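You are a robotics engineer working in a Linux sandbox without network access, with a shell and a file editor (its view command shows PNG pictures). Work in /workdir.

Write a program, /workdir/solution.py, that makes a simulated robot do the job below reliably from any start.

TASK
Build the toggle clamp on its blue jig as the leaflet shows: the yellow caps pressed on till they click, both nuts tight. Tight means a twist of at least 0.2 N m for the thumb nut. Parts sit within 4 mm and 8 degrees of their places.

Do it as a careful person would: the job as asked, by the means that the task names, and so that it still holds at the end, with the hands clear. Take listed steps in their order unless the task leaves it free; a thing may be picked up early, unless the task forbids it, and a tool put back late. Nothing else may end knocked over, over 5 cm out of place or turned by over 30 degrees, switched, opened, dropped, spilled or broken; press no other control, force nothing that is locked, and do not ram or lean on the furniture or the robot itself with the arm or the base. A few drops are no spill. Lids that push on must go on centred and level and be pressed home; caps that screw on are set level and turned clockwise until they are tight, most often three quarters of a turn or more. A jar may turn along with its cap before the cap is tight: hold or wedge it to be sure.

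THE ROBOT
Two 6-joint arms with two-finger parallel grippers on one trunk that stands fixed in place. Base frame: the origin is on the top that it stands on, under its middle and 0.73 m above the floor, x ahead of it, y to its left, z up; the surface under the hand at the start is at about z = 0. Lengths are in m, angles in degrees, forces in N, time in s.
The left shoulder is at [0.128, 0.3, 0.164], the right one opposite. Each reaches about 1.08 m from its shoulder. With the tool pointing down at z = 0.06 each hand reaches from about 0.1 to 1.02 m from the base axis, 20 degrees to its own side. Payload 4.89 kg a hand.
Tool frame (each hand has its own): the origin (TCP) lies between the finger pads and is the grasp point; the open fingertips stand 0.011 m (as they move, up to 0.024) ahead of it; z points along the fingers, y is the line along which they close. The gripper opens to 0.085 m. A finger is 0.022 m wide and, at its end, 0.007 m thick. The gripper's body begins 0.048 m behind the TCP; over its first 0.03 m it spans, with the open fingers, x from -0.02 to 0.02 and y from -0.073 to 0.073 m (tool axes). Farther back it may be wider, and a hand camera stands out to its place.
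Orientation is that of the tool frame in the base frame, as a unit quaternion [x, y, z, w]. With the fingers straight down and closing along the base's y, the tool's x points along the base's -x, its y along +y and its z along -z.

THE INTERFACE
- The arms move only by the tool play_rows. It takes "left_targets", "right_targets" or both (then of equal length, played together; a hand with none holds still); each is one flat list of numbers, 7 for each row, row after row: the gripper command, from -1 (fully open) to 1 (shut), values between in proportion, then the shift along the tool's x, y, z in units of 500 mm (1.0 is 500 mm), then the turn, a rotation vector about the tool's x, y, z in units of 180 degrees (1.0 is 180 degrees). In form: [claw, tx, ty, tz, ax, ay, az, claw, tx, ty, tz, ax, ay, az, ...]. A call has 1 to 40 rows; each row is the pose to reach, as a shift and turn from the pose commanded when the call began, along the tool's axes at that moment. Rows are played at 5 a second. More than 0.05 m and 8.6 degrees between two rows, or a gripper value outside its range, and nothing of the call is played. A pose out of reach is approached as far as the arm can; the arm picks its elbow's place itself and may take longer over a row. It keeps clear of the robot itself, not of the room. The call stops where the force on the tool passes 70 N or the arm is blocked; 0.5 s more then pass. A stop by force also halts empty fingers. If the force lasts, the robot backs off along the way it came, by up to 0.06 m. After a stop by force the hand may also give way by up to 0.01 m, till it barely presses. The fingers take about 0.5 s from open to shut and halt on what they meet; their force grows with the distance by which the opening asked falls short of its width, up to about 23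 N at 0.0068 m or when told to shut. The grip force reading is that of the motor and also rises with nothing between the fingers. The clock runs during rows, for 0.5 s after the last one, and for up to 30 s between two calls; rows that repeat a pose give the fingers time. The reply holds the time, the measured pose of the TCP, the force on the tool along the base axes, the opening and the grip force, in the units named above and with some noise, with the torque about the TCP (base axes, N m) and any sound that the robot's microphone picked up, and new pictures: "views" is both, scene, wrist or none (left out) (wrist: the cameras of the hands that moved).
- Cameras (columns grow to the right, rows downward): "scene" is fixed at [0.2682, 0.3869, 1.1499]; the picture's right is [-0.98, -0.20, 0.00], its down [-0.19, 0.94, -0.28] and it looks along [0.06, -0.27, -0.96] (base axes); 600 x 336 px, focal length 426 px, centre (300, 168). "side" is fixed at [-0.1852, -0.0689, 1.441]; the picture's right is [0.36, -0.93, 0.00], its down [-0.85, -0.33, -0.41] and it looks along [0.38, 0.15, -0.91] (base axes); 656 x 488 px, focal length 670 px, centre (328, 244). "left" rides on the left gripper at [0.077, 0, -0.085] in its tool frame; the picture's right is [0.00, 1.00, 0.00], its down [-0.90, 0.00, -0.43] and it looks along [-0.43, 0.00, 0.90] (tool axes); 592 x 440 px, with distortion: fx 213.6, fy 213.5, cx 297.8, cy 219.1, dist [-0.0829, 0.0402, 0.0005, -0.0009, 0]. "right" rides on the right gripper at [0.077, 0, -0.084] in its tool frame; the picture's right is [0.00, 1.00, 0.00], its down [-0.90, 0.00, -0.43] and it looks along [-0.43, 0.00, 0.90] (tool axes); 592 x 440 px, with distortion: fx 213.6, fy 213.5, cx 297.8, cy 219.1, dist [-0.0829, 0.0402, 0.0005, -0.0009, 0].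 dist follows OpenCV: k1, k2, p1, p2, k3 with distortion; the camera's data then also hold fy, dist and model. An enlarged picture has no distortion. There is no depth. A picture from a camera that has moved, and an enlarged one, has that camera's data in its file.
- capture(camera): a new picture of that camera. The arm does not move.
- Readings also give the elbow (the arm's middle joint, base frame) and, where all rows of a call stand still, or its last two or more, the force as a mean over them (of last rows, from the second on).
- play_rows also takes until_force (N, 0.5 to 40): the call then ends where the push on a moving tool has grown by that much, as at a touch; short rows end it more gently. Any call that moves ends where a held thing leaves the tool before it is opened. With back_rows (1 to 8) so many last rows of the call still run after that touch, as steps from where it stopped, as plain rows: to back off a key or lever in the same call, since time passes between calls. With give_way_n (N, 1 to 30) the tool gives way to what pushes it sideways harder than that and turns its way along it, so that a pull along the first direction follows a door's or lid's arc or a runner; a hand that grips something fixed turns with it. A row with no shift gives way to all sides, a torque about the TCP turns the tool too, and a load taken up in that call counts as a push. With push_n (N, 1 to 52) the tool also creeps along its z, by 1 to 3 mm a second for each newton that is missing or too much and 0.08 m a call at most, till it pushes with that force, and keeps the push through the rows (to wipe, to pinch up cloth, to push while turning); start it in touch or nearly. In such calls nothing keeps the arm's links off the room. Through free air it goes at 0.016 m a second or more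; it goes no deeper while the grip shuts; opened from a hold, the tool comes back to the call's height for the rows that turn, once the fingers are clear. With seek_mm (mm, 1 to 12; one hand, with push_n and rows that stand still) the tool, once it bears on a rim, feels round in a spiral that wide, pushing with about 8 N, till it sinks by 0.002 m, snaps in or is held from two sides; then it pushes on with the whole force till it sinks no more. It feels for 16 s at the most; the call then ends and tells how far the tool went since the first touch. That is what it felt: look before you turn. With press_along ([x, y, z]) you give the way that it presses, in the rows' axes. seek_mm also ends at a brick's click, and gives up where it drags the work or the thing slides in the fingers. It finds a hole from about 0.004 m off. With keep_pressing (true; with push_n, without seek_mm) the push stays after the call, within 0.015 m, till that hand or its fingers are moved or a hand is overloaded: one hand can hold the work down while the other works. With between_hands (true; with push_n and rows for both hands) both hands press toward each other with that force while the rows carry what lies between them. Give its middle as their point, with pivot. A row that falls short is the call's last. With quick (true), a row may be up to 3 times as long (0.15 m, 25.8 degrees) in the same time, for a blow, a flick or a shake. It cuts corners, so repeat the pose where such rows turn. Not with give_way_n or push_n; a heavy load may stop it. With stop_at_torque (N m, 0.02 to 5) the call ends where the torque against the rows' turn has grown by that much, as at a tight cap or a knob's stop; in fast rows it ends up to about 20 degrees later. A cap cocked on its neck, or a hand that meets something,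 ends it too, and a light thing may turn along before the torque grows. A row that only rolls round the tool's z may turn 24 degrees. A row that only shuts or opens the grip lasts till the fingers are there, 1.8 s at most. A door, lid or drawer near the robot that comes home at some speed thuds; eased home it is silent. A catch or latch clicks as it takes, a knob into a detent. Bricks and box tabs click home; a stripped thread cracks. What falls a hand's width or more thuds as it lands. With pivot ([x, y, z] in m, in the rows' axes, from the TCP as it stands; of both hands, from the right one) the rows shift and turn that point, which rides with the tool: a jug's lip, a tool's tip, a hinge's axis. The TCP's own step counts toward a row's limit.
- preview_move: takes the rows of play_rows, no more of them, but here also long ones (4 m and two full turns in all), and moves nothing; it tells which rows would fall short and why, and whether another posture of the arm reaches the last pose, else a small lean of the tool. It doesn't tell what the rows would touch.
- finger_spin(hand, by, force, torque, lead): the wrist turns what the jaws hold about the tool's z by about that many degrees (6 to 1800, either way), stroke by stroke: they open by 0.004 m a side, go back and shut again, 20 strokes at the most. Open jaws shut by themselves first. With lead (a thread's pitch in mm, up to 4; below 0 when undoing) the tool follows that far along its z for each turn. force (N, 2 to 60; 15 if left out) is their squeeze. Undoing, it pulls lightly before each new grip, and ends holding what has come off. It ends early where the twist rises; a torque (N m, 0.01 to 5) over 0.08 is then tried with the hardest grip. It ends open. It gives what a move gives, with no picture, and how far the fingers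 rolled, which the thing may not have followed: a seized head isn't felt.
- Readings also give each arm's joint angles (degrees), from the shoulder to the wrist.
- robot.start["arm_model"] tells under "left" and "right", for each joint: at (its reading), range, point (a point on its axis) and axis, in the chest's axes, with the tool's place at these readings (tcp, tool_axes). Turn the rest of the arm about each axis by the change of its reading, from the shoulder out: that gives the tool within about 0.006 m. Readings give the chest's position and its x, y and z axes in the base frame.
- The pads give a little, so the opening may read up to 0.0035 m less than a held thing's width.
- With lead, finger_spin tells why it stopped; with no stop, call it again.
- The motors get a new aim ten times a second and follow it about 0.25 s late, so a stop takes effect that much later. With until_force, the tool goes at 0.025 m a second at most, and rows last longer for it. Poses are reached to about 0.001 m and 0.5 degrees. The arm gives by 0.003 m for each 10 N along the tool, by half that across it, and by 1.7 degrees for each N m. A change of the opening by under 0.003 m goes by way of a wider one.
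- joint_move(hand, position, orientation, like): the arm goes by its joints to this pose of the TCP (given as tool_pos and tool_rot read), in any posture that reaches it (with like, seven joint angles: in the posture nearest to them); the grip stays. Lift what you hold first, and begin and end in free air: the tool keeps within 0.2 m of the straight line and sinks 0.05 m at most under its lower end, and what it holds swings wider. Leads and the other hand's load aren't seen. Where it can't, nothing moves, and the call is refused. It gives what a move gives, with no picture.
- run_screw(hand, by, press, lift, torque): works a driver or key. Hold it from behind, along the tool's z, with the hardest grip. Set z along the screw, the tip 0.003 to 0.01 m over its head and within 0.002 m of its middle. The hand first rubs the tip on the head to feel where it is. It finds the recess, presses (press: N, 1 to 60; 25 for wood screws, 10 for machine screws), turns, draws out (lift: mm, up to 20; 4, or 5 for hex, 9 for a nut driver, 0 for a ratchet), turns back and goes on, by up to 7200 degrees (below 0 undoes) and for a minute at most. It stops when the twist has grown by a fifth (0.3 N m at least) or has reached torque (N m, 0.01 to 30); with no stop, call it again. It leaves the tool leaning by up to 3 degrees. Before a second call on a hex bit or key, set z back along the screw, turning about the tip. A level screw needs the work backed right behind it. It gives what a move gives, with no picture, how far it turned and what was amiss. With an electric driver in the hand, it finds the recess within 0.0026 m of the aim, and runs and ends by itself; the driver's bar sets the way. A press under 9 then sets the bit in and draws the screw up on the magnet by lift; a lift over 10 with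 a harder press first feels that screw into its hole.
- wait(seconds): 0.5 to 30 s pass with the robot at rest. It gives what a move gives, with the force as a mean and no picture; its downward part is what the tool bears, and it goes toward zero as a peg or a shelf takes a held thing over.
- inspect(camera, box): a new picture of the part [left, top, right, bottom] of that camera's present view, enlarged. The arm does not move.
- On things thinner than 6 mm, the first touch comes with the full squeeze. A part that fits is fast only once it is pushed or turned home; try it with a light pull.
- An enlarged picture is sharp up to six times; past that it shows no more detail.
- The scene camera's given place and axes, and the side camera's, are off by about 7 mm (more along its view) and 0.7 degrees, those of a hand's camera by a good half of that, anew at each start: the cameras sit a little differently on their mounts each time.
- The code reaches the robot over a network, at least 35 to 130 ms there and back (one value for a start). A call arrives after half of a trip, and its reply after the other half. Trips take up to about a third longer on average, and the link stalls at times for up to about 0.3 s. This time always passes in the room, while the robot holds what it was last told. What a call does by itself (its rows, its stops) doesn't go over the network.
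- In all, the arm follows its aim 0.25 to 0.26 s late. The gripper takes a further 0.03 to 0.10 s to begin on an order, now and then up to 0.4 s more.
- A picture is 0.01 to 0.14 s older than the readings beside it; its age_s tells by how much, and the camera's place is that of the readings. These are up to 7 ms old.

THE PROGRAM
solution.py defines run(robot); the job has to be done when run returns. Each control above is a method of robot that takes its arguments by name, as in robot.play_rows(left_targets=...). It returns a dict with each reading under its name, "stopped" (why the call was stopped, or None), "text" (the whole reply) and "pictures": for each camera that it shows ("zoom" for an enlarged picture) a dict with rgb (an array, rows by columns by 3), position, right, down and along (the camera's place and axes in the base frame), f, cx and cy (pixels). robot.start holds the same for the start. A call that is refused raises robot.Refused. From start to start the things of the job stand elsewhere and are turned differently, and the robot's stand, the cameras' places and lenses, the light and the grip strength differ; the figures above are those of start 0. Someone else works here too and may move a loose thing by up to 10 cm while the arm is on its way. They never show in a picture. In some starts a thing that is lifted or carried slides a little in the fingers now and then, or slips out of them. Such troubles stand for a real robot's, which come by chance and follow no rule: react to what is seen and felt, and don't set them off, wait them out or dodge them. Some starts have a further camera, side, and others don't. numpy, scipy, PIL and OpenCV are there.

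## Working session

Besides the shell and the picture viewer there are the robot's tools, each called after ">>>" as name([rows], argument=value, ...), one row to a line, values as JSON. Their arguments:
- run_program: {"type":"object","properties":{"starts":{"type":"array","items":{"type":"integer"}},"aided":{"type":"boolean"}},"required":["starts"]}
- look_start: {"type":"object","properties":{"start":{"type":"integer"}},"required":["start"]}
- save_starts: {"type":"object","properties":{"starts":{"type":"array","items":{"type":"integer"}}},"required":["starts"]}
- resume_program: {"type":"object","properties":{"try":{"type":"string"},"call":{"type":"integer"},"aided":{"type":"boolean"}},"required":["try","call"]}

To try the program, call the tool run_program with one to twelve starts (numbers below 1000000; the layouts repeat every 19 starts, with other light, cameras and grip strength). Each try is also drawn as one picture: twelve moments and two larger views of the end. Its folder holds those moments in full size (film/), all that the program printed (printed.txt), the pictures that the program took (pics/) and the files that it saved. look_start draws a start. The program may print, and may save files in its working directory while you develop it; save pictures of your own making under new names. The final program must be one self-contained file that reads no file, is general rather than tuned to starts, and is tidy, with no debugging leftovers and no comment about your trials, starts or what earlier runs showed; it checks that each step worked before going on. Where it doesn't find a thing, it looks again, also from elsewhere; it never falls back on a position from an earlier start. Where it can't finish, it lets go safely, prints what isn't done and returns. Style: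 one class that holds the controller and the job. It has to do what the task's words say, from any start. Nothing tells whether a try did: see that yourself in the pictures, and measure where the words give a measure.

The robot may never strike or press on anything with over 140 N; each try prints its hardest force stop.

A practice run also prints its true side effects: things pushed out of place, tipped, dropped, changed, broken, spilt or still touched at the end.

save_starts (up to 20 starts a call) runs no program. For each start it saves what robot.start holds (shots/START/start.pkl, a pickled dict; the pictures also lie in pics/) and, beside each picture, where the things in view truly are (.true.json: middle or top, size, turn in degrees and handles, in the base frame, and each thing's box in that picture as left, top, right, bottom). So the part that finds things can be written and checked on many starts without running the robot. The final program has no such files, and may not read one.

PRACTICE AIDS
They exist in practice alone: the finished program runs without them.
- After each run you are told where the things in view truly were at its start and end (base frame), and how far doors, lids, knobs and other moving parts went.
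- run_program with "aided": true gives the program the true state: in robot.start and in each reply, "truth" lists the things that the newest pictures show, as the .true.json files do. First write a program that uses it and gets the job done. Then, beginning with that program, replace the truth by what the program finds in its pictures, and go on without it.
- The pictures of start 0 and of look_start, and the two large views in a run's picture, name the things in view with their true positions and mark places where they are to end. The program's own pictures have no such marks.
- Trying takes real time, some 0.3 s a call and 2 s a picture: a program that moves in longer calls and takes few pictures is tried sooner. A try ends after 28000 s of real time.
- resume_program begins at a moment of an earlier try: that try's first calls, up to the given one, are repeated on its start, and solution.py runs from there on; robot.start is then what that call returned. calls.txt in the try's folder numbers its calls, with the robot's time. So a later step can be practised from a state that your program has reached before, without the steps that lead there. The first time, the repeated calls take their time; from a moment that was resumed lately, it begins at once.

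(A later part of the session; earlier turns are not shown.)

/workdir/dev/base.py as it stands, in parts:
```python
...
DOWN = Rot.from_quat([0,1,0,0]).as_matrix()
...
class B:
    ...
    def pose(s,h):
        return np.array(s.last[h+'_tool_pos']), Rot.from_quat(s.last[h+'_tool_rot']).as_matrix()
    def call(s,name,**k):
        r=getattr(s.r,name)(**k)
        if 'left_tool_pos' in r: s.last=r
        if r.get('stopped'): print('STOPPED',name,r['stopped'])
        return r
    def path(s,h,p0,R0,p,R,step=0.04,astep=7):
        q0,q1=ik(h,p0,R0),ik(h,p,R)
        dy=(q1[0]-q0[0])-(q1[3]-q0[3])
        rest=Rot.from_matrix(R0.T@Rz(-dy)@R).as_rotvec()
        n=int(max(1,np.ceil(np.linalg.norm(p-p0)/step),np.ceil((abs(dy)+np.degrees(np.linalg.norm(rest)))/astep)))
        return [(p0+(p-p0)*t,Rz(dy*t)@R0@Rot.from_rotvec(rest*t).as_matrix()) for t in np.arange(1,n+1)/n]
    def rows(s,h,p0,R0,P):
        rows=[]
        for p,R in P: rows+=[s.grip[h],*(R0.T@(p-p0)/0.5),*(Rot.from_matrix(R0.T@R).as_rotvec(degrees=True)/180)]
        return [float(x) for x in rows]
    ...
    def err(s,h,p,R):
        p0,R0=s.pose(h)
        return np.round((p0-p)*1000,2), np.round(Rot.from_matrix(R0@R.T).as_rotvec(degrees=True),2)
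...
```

View /workdir/tmp/a.png

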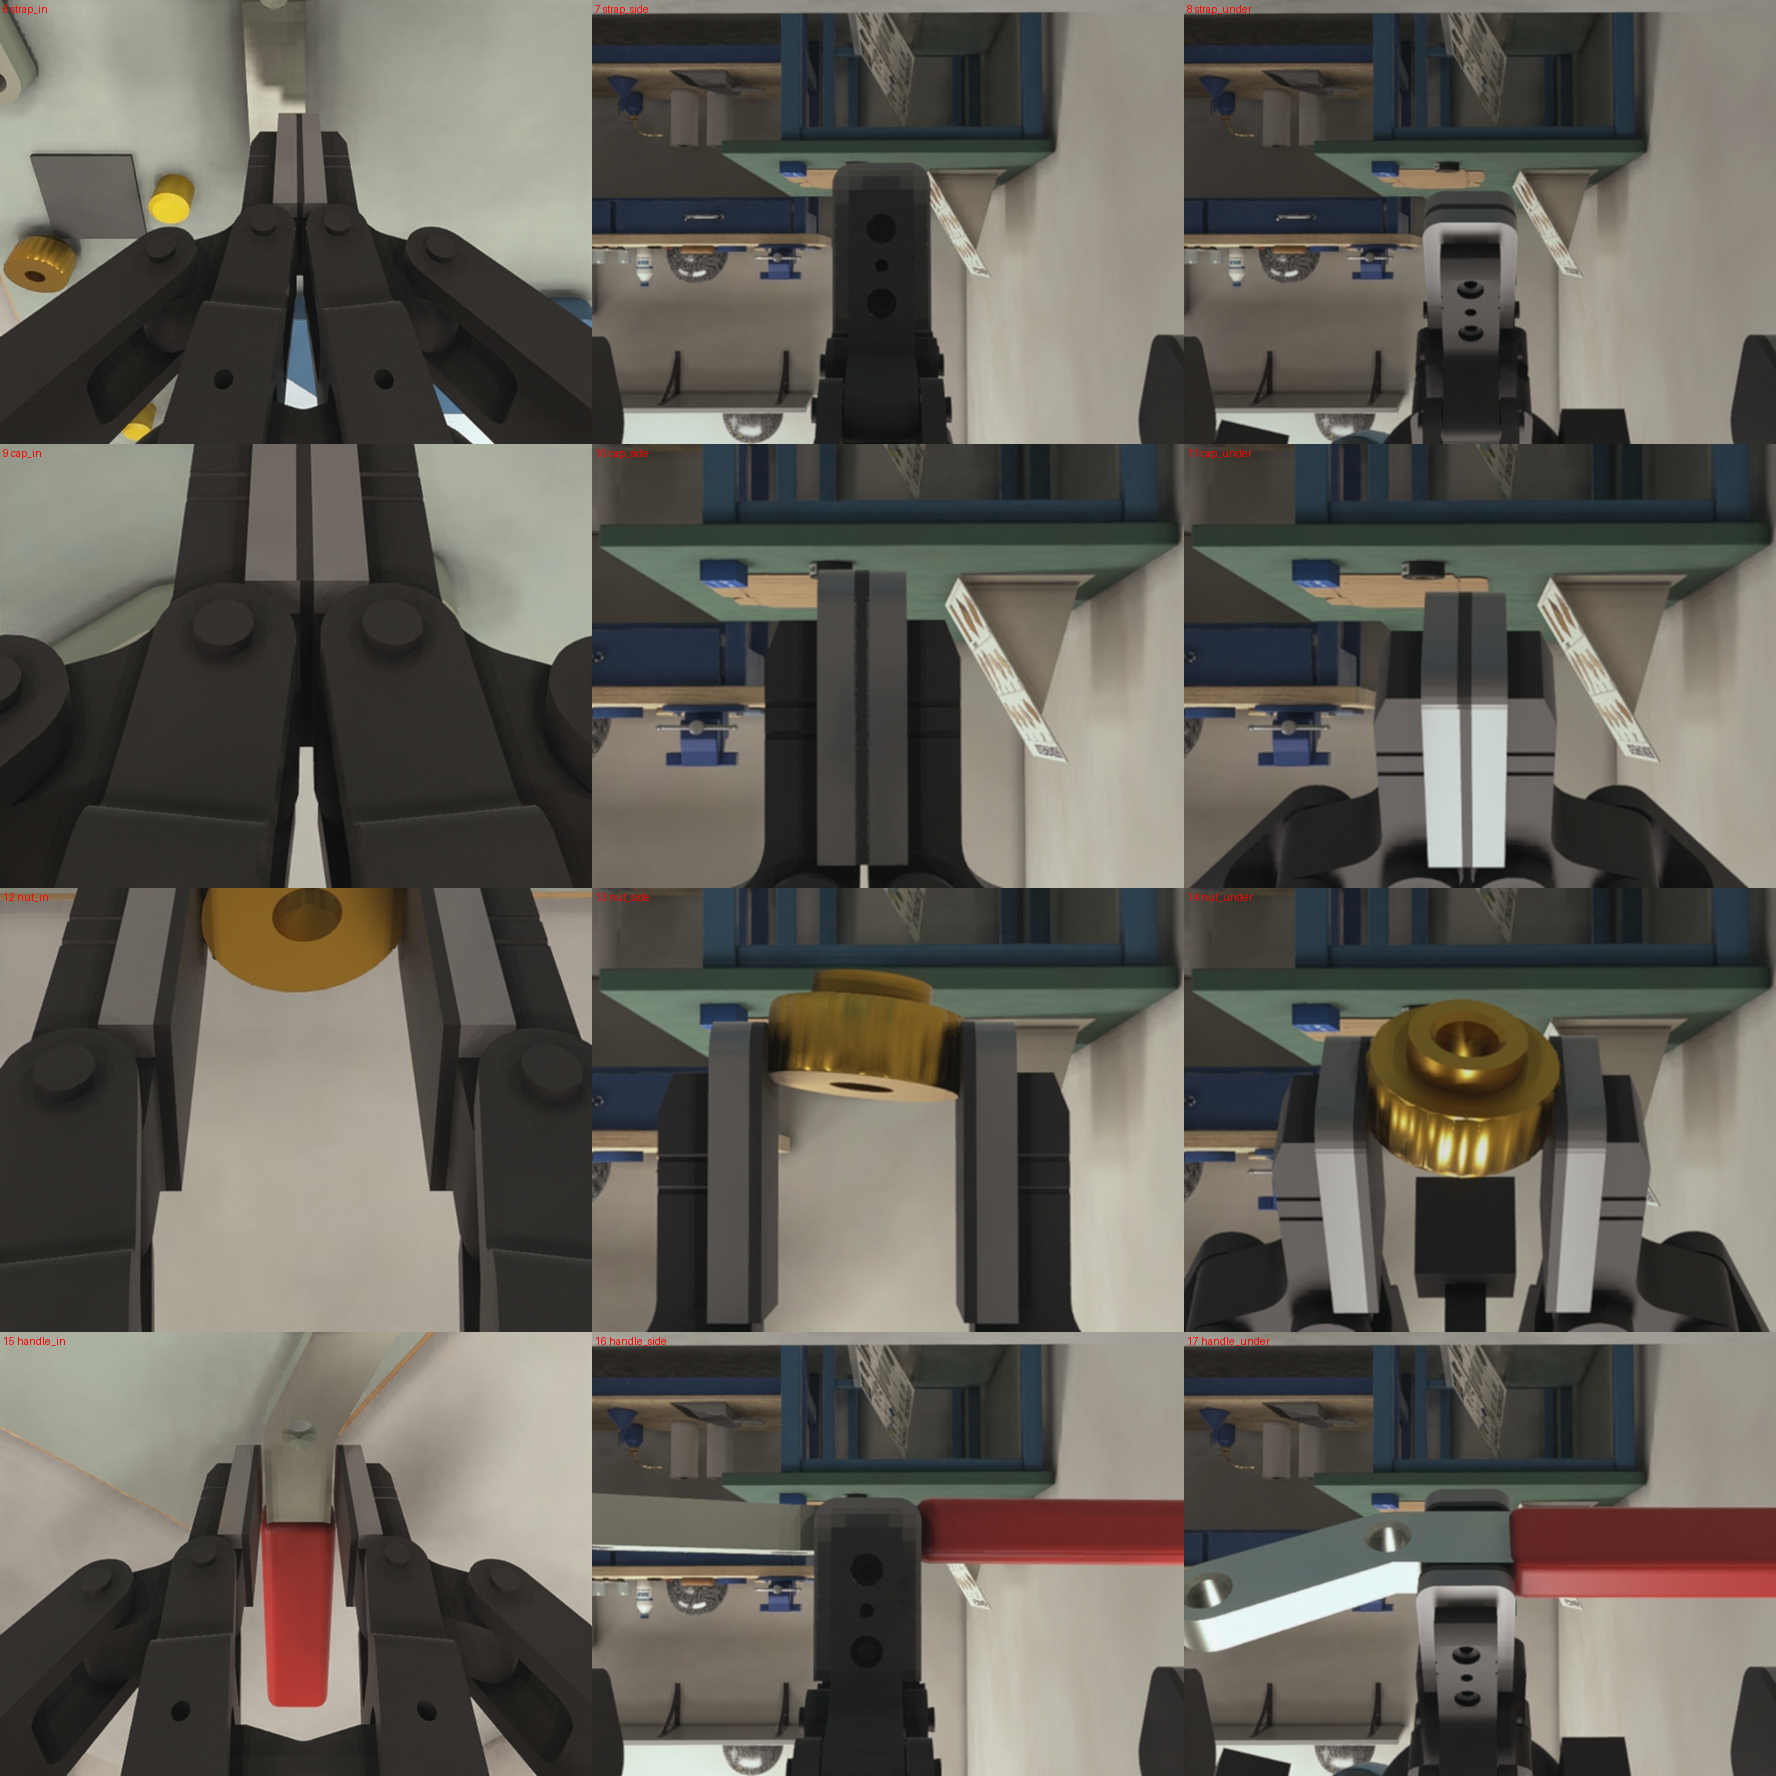

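```bash
cd /workdir
cat dev/base.py > solution.py; cat >> solution.py <<'E'
def run(robot):
    b=B(robot); np.set_printoptions(suppress=True,precision=2,linewidth=200)
    h='right'; aim=list(b.pose(h)); log=[]
    def go(p,R,hold=0,step=0.04,tag='',**k):
        p=np.array(p,float); P=b.path(h,aim[0],aim[1],p,R,step); P+=[P[-1]]*hold
        r=b.call('play_rows',right_targets=b.rows(h,aim[0],aim[1],P),**k); aim[:]=p,R
        rep(tag)
    def rep(tag):
        e=b.err(h,*aim); print(tag,e[0],e[1],b.last['clock'])
    def wait(t):
        b.call('wait',seconds=t); rep('   wait')
    p=np.array([0.33,-0.05,0.16]); R=DOWN
    go(p,R,tag='arrive'); 
    for t in(0.5,0.5,1,2,4): wait(t)
    for i in range(4): go(p,R,tag='same')
    for i in range(8): p=p-[0,0,0.002]; go(p,R,tag='dn2')
    for i in range(4): p=p-[0,0,0.008]; go(p,R,tag='dn8',step=0.001,hold=3)
    for i in range(4): p=p+[0,0,0.008]; go(p,R,tag='up8',step=0.001,hold=3)
    for i in range(6): p=p+[0,0.0003,0]; go(p,R,tag='y.3',hold=2)
    for i in range(6): p=p-[0.0003,0,0]; go(p,R,tag='x-.3',hold=2)
    for t in(0.5,1,4): wait(t)
    for i in range(4): go(p,R,tag='hold10',hold=10)
E
```

```text
(no output)
```

>>> run_program(starts=[1])

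```text
start 1: the program ran to its end; ended at 81 s after 45 calls; force stops 0; side effects: none; picture: runs/007_start1/film.png
truly, at the start (base frame, m): clamp foot middle [0.179, 0.134, 0.028], turned -60.0 degrees; clamp arm middle [0.321, 0.387, 0.025], turned -128.0 degrees; short link middle [0.303, 0.26, 0.025], turned -148.0 degrees; clamp handle middle [0.533, -0.25, 0.017], turned -95.0 degrees; cover strap middle [0.393, -0.18, 0.018], turned -90.0 degrees; pivot cap middle [0.437, -0.203, 0.016], turned -7.0 degrees; pivot cap middle [0.48, 0.035, 0.016], turned -38.0 degrees; thumb nut middle [0.501, -0.094, 0.018], turned -91.0 degrees; thumb nut middle [0.331, -0.32, 0.009], turned -109.0 degrees; toggle clamp leaflet middle [0.648, 0.398, 0.133], turned -90.0 degrees; clamp jig middle [0.35, 0.07, 0.025], turned -90.0 degrees; toggle clamp kit board middle [0.373, 0.07, 0.006], turned -90.0 degrees
truly, at the end (base frame, m): clamp foot middle [0.179, 0.134, 0.028], turned -60.0 degrees; clamp arm middle [0.321, 0.387, 0.025], turned -128.0 degrees; short link middle [0.303, 0.26, 0.025], turned -148.0 degrees; clamp handle middle [0.533, -0.25, 0.017], turned -95.0 degrees; cover strap middle [0.393, -0.18, 0.018], turned -90.0 degrees; pivot cap middle [0.437, -0.203, 0.016], turned -7.0 degrees; pivot cap middle [0.48, 0.035, 0.016], turned -38.0 degrees; thumb nut middle [0.501, -0.094, 0.018], turned -91.0 degrees; thumb nut middle [0.331, -0.32, 0.009], turned -109.0 degrees; clamp jig middle [0.35, 0.07, 0.025], turned -90.0 degrees; toggle clamp kit board middle [0.373, 0.07, 0.006], turned -90.0 degrees; toggle clamp leaflet middle [0.648, 0.398, 0.133], turned -90.0 degrees
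arrive [-1.4 -1.   0.4] [-0.11 -0.11  0.  ] 3.0
   wait [-1.1 -1.3  0.5] [0. 0. 0.] 4.1
   wait [-1.1 -1.3  0.5] [0. 0. 0.] 5.2
   wait [-1.1 -1.3  0.4] [0. 0. 0.] 6.8
   wait [-1.1 -1.3  0.4] [0. 0. 0.] 9.4
   wait [-1.1 -1.3  0.4] [0. 0. 0.] 14.0
same [-1.1 -1.3  0.4] [0. 0. 0.] 14.8
same [-1.1 -1.3  0.5] [0. 0. 0.] 15.6
same [-1.1 -1.3  0.4] [0. 0. 0.] 16.4
same [-1.1 -1.3  0.4] [0. 0. 0.] 17.3
dn2 [-1.1 -1.4  0.1] [0. 0. 0.] 18.1
dn2 [-1.1 -1.4  0.2] [0. 0. 0.] 18.9
dn2 [ 0.1 -1.3  0.2] [0. 0. 0.] 19.7
dn2 [ 0.1 -1.2 -0.2] [0. 0. 0.] 20.5
dn2 [-0.1 -1.2 -0.5] [0. 0. 0.] 21.4
dn2 [ 0.2 -0.3 -0.2] [0. 0. 0.] 22.2
dn2 [ 0.  -0.1  0.3] [0. 0. 0.] 23.0
dn2 [-1.  -0.2  0.1] [0. 0. 0.] 23.8
dn8 [-0.2  0.1  0.3] [0. 0. 0.] 26.8
dn8 [-0.2 -0.5  0. ] [0. 0. 0.] 29.8
dn8 [-0.1 -0.4  0.1] [0. 0. 0.] 32.9
dn8 [-0.8 -0.8  0.7] [0. 0. 0.] 35.9
up8 [-0.4 -0.7  0.7] [0. 0. 0.] 38.9
up8 [-0.1 -0.6  0.4] [0. 0. 0.] 41.9
up8 [-1.3 -0.8  0.1] [0. 0. 0.] 44.9
up8 [-0.2 -0.7  0.1] [0. 0. 0.] 47.9
y.3 [-0.2 -0.2  0.1] [0. 0. 0.] 49.1
y.3 [-0.2 -0.6  0.1] [0. 0. 0.] 50.4
y.3 [-0.2 -0.9  0.1] [0. 0. 0.] 51.6
y.3 [-0.2 -1.2  0.1] [0. 0. 0.] 52.8
y.3 [-0.8 -0.8 -0.1] [0. 0. 0.] 54.0
y.3 [-0.8 -1.1 -0.1] [0. 0. 0.] 55.2
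x-.3 [-0.5 -1.1 -0.1] [0. 0. 0.] 56.4
x-.3 [-0.2  0.1  0. ] [0. 0. 0.] 57.6
x-.3 [-1.  -0.2 -0.2] [0. 0. 0.] 58.9
x-.3 [-0.5 -0.2  0.7] [0. 0. 0.] 60.1
x-.3 [-0.2 -0.2  0.7] [0. 0. 0.] 61.3
x-.3 [ 0.1 -0.2  0.7] [0. 0. 0.] 62.5
   wait [ 0.1 -0.2  0.7] [0. 0. 0.] 63.6
   wait [ 0.1 -0.2  0.7] [0. 0. 0.] 65.2
   wait [ 0.1 -0.2  0.7] [0. 0. 0.] 69.8
hold10 [ 0.1 -0.2  0.7] [0. 0. 0.] 72.7
hold10 [ 0.1 -0.2  0.7] [0. 0. 0.] 75.5
hold10 [ 0.1 -0.2  0.7] [0. 0. 0.] 78.3
hold10 [ 0.1 -0.2  0.7] [0. 0. 0.] 81.1
```

```bash
cd /workdir; cat runs/007_start1/printed.txt | head -24
```

```text
arrive [-1.4 -1.   0.4] [-0.11 -0.11  0.  ] 3.0
   wait [-1.1 -1.3  0.5] [0. 0. 0.] 4.1
   wait [-1.1 -1.3  0.5] [0. 0. 0.] 5.2
   wait [-1.1 -1.3  0.4] [0. 0. 0.] 6.8
   wait [-1.1 -1.3  0.4] [0. 0. 0.] 9.4
   wait [-1.1 -1.3  0.4] [0. 0. 0.] 14.0
same [-1.1 -1.3  0.4] [0. 0. 0.] 14.8
same [-1.1 -1.3  0.5] [0. 0. 0.] 15.6
same [-1.1 -1.3  0.4] [0. 0. 0.] 16.4
same [-1.1 -1.3  0.4] [0. 0. 0.] 17.3
dn2 [-1.1 -1.4  0.1] [0. 0. 0.] 18.1
dn2 [-1.1 -1.4  0.2] [0. 0. 0.] 18.9
dn2 [ 0.1 -1.3  0.2] [0. 0. 0.] 19.7
dn2 [ 0.1 -1.2 -0.2] [0. 0. 0.] 20.5
dn2 [-0.1 -1.2 -0.5] [0. 0. 0.] 21.4
dn2 [ 0.2 -0.3 -0.2] [0. 0. 0.] 22.2
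dn2 [ 0.  -0.1  0.3] [0. 0. 0.] 23.0
dn2 [-1.  -0.2  0.1] [0. 0. 0.] 23.8
dn8 [-0.2  0.1  0.3] [0. 0. 0.] 26.8
dn8 [-0.2 -0.5  0. ] [0. 0. 0.] 29.8
dn8 [-0.1 -0.4  0.1] [0. 0. 0.] 32.9
dn8 [-0.8 -0.8  0.7] [0. 0. 0.] 35.9
up8 [-0.4 -0.7  0.7] [0. 0. 0.] 38.9
up8 [-0.1 -0.6  0.4] [0. 0. 0.] 41.9
```

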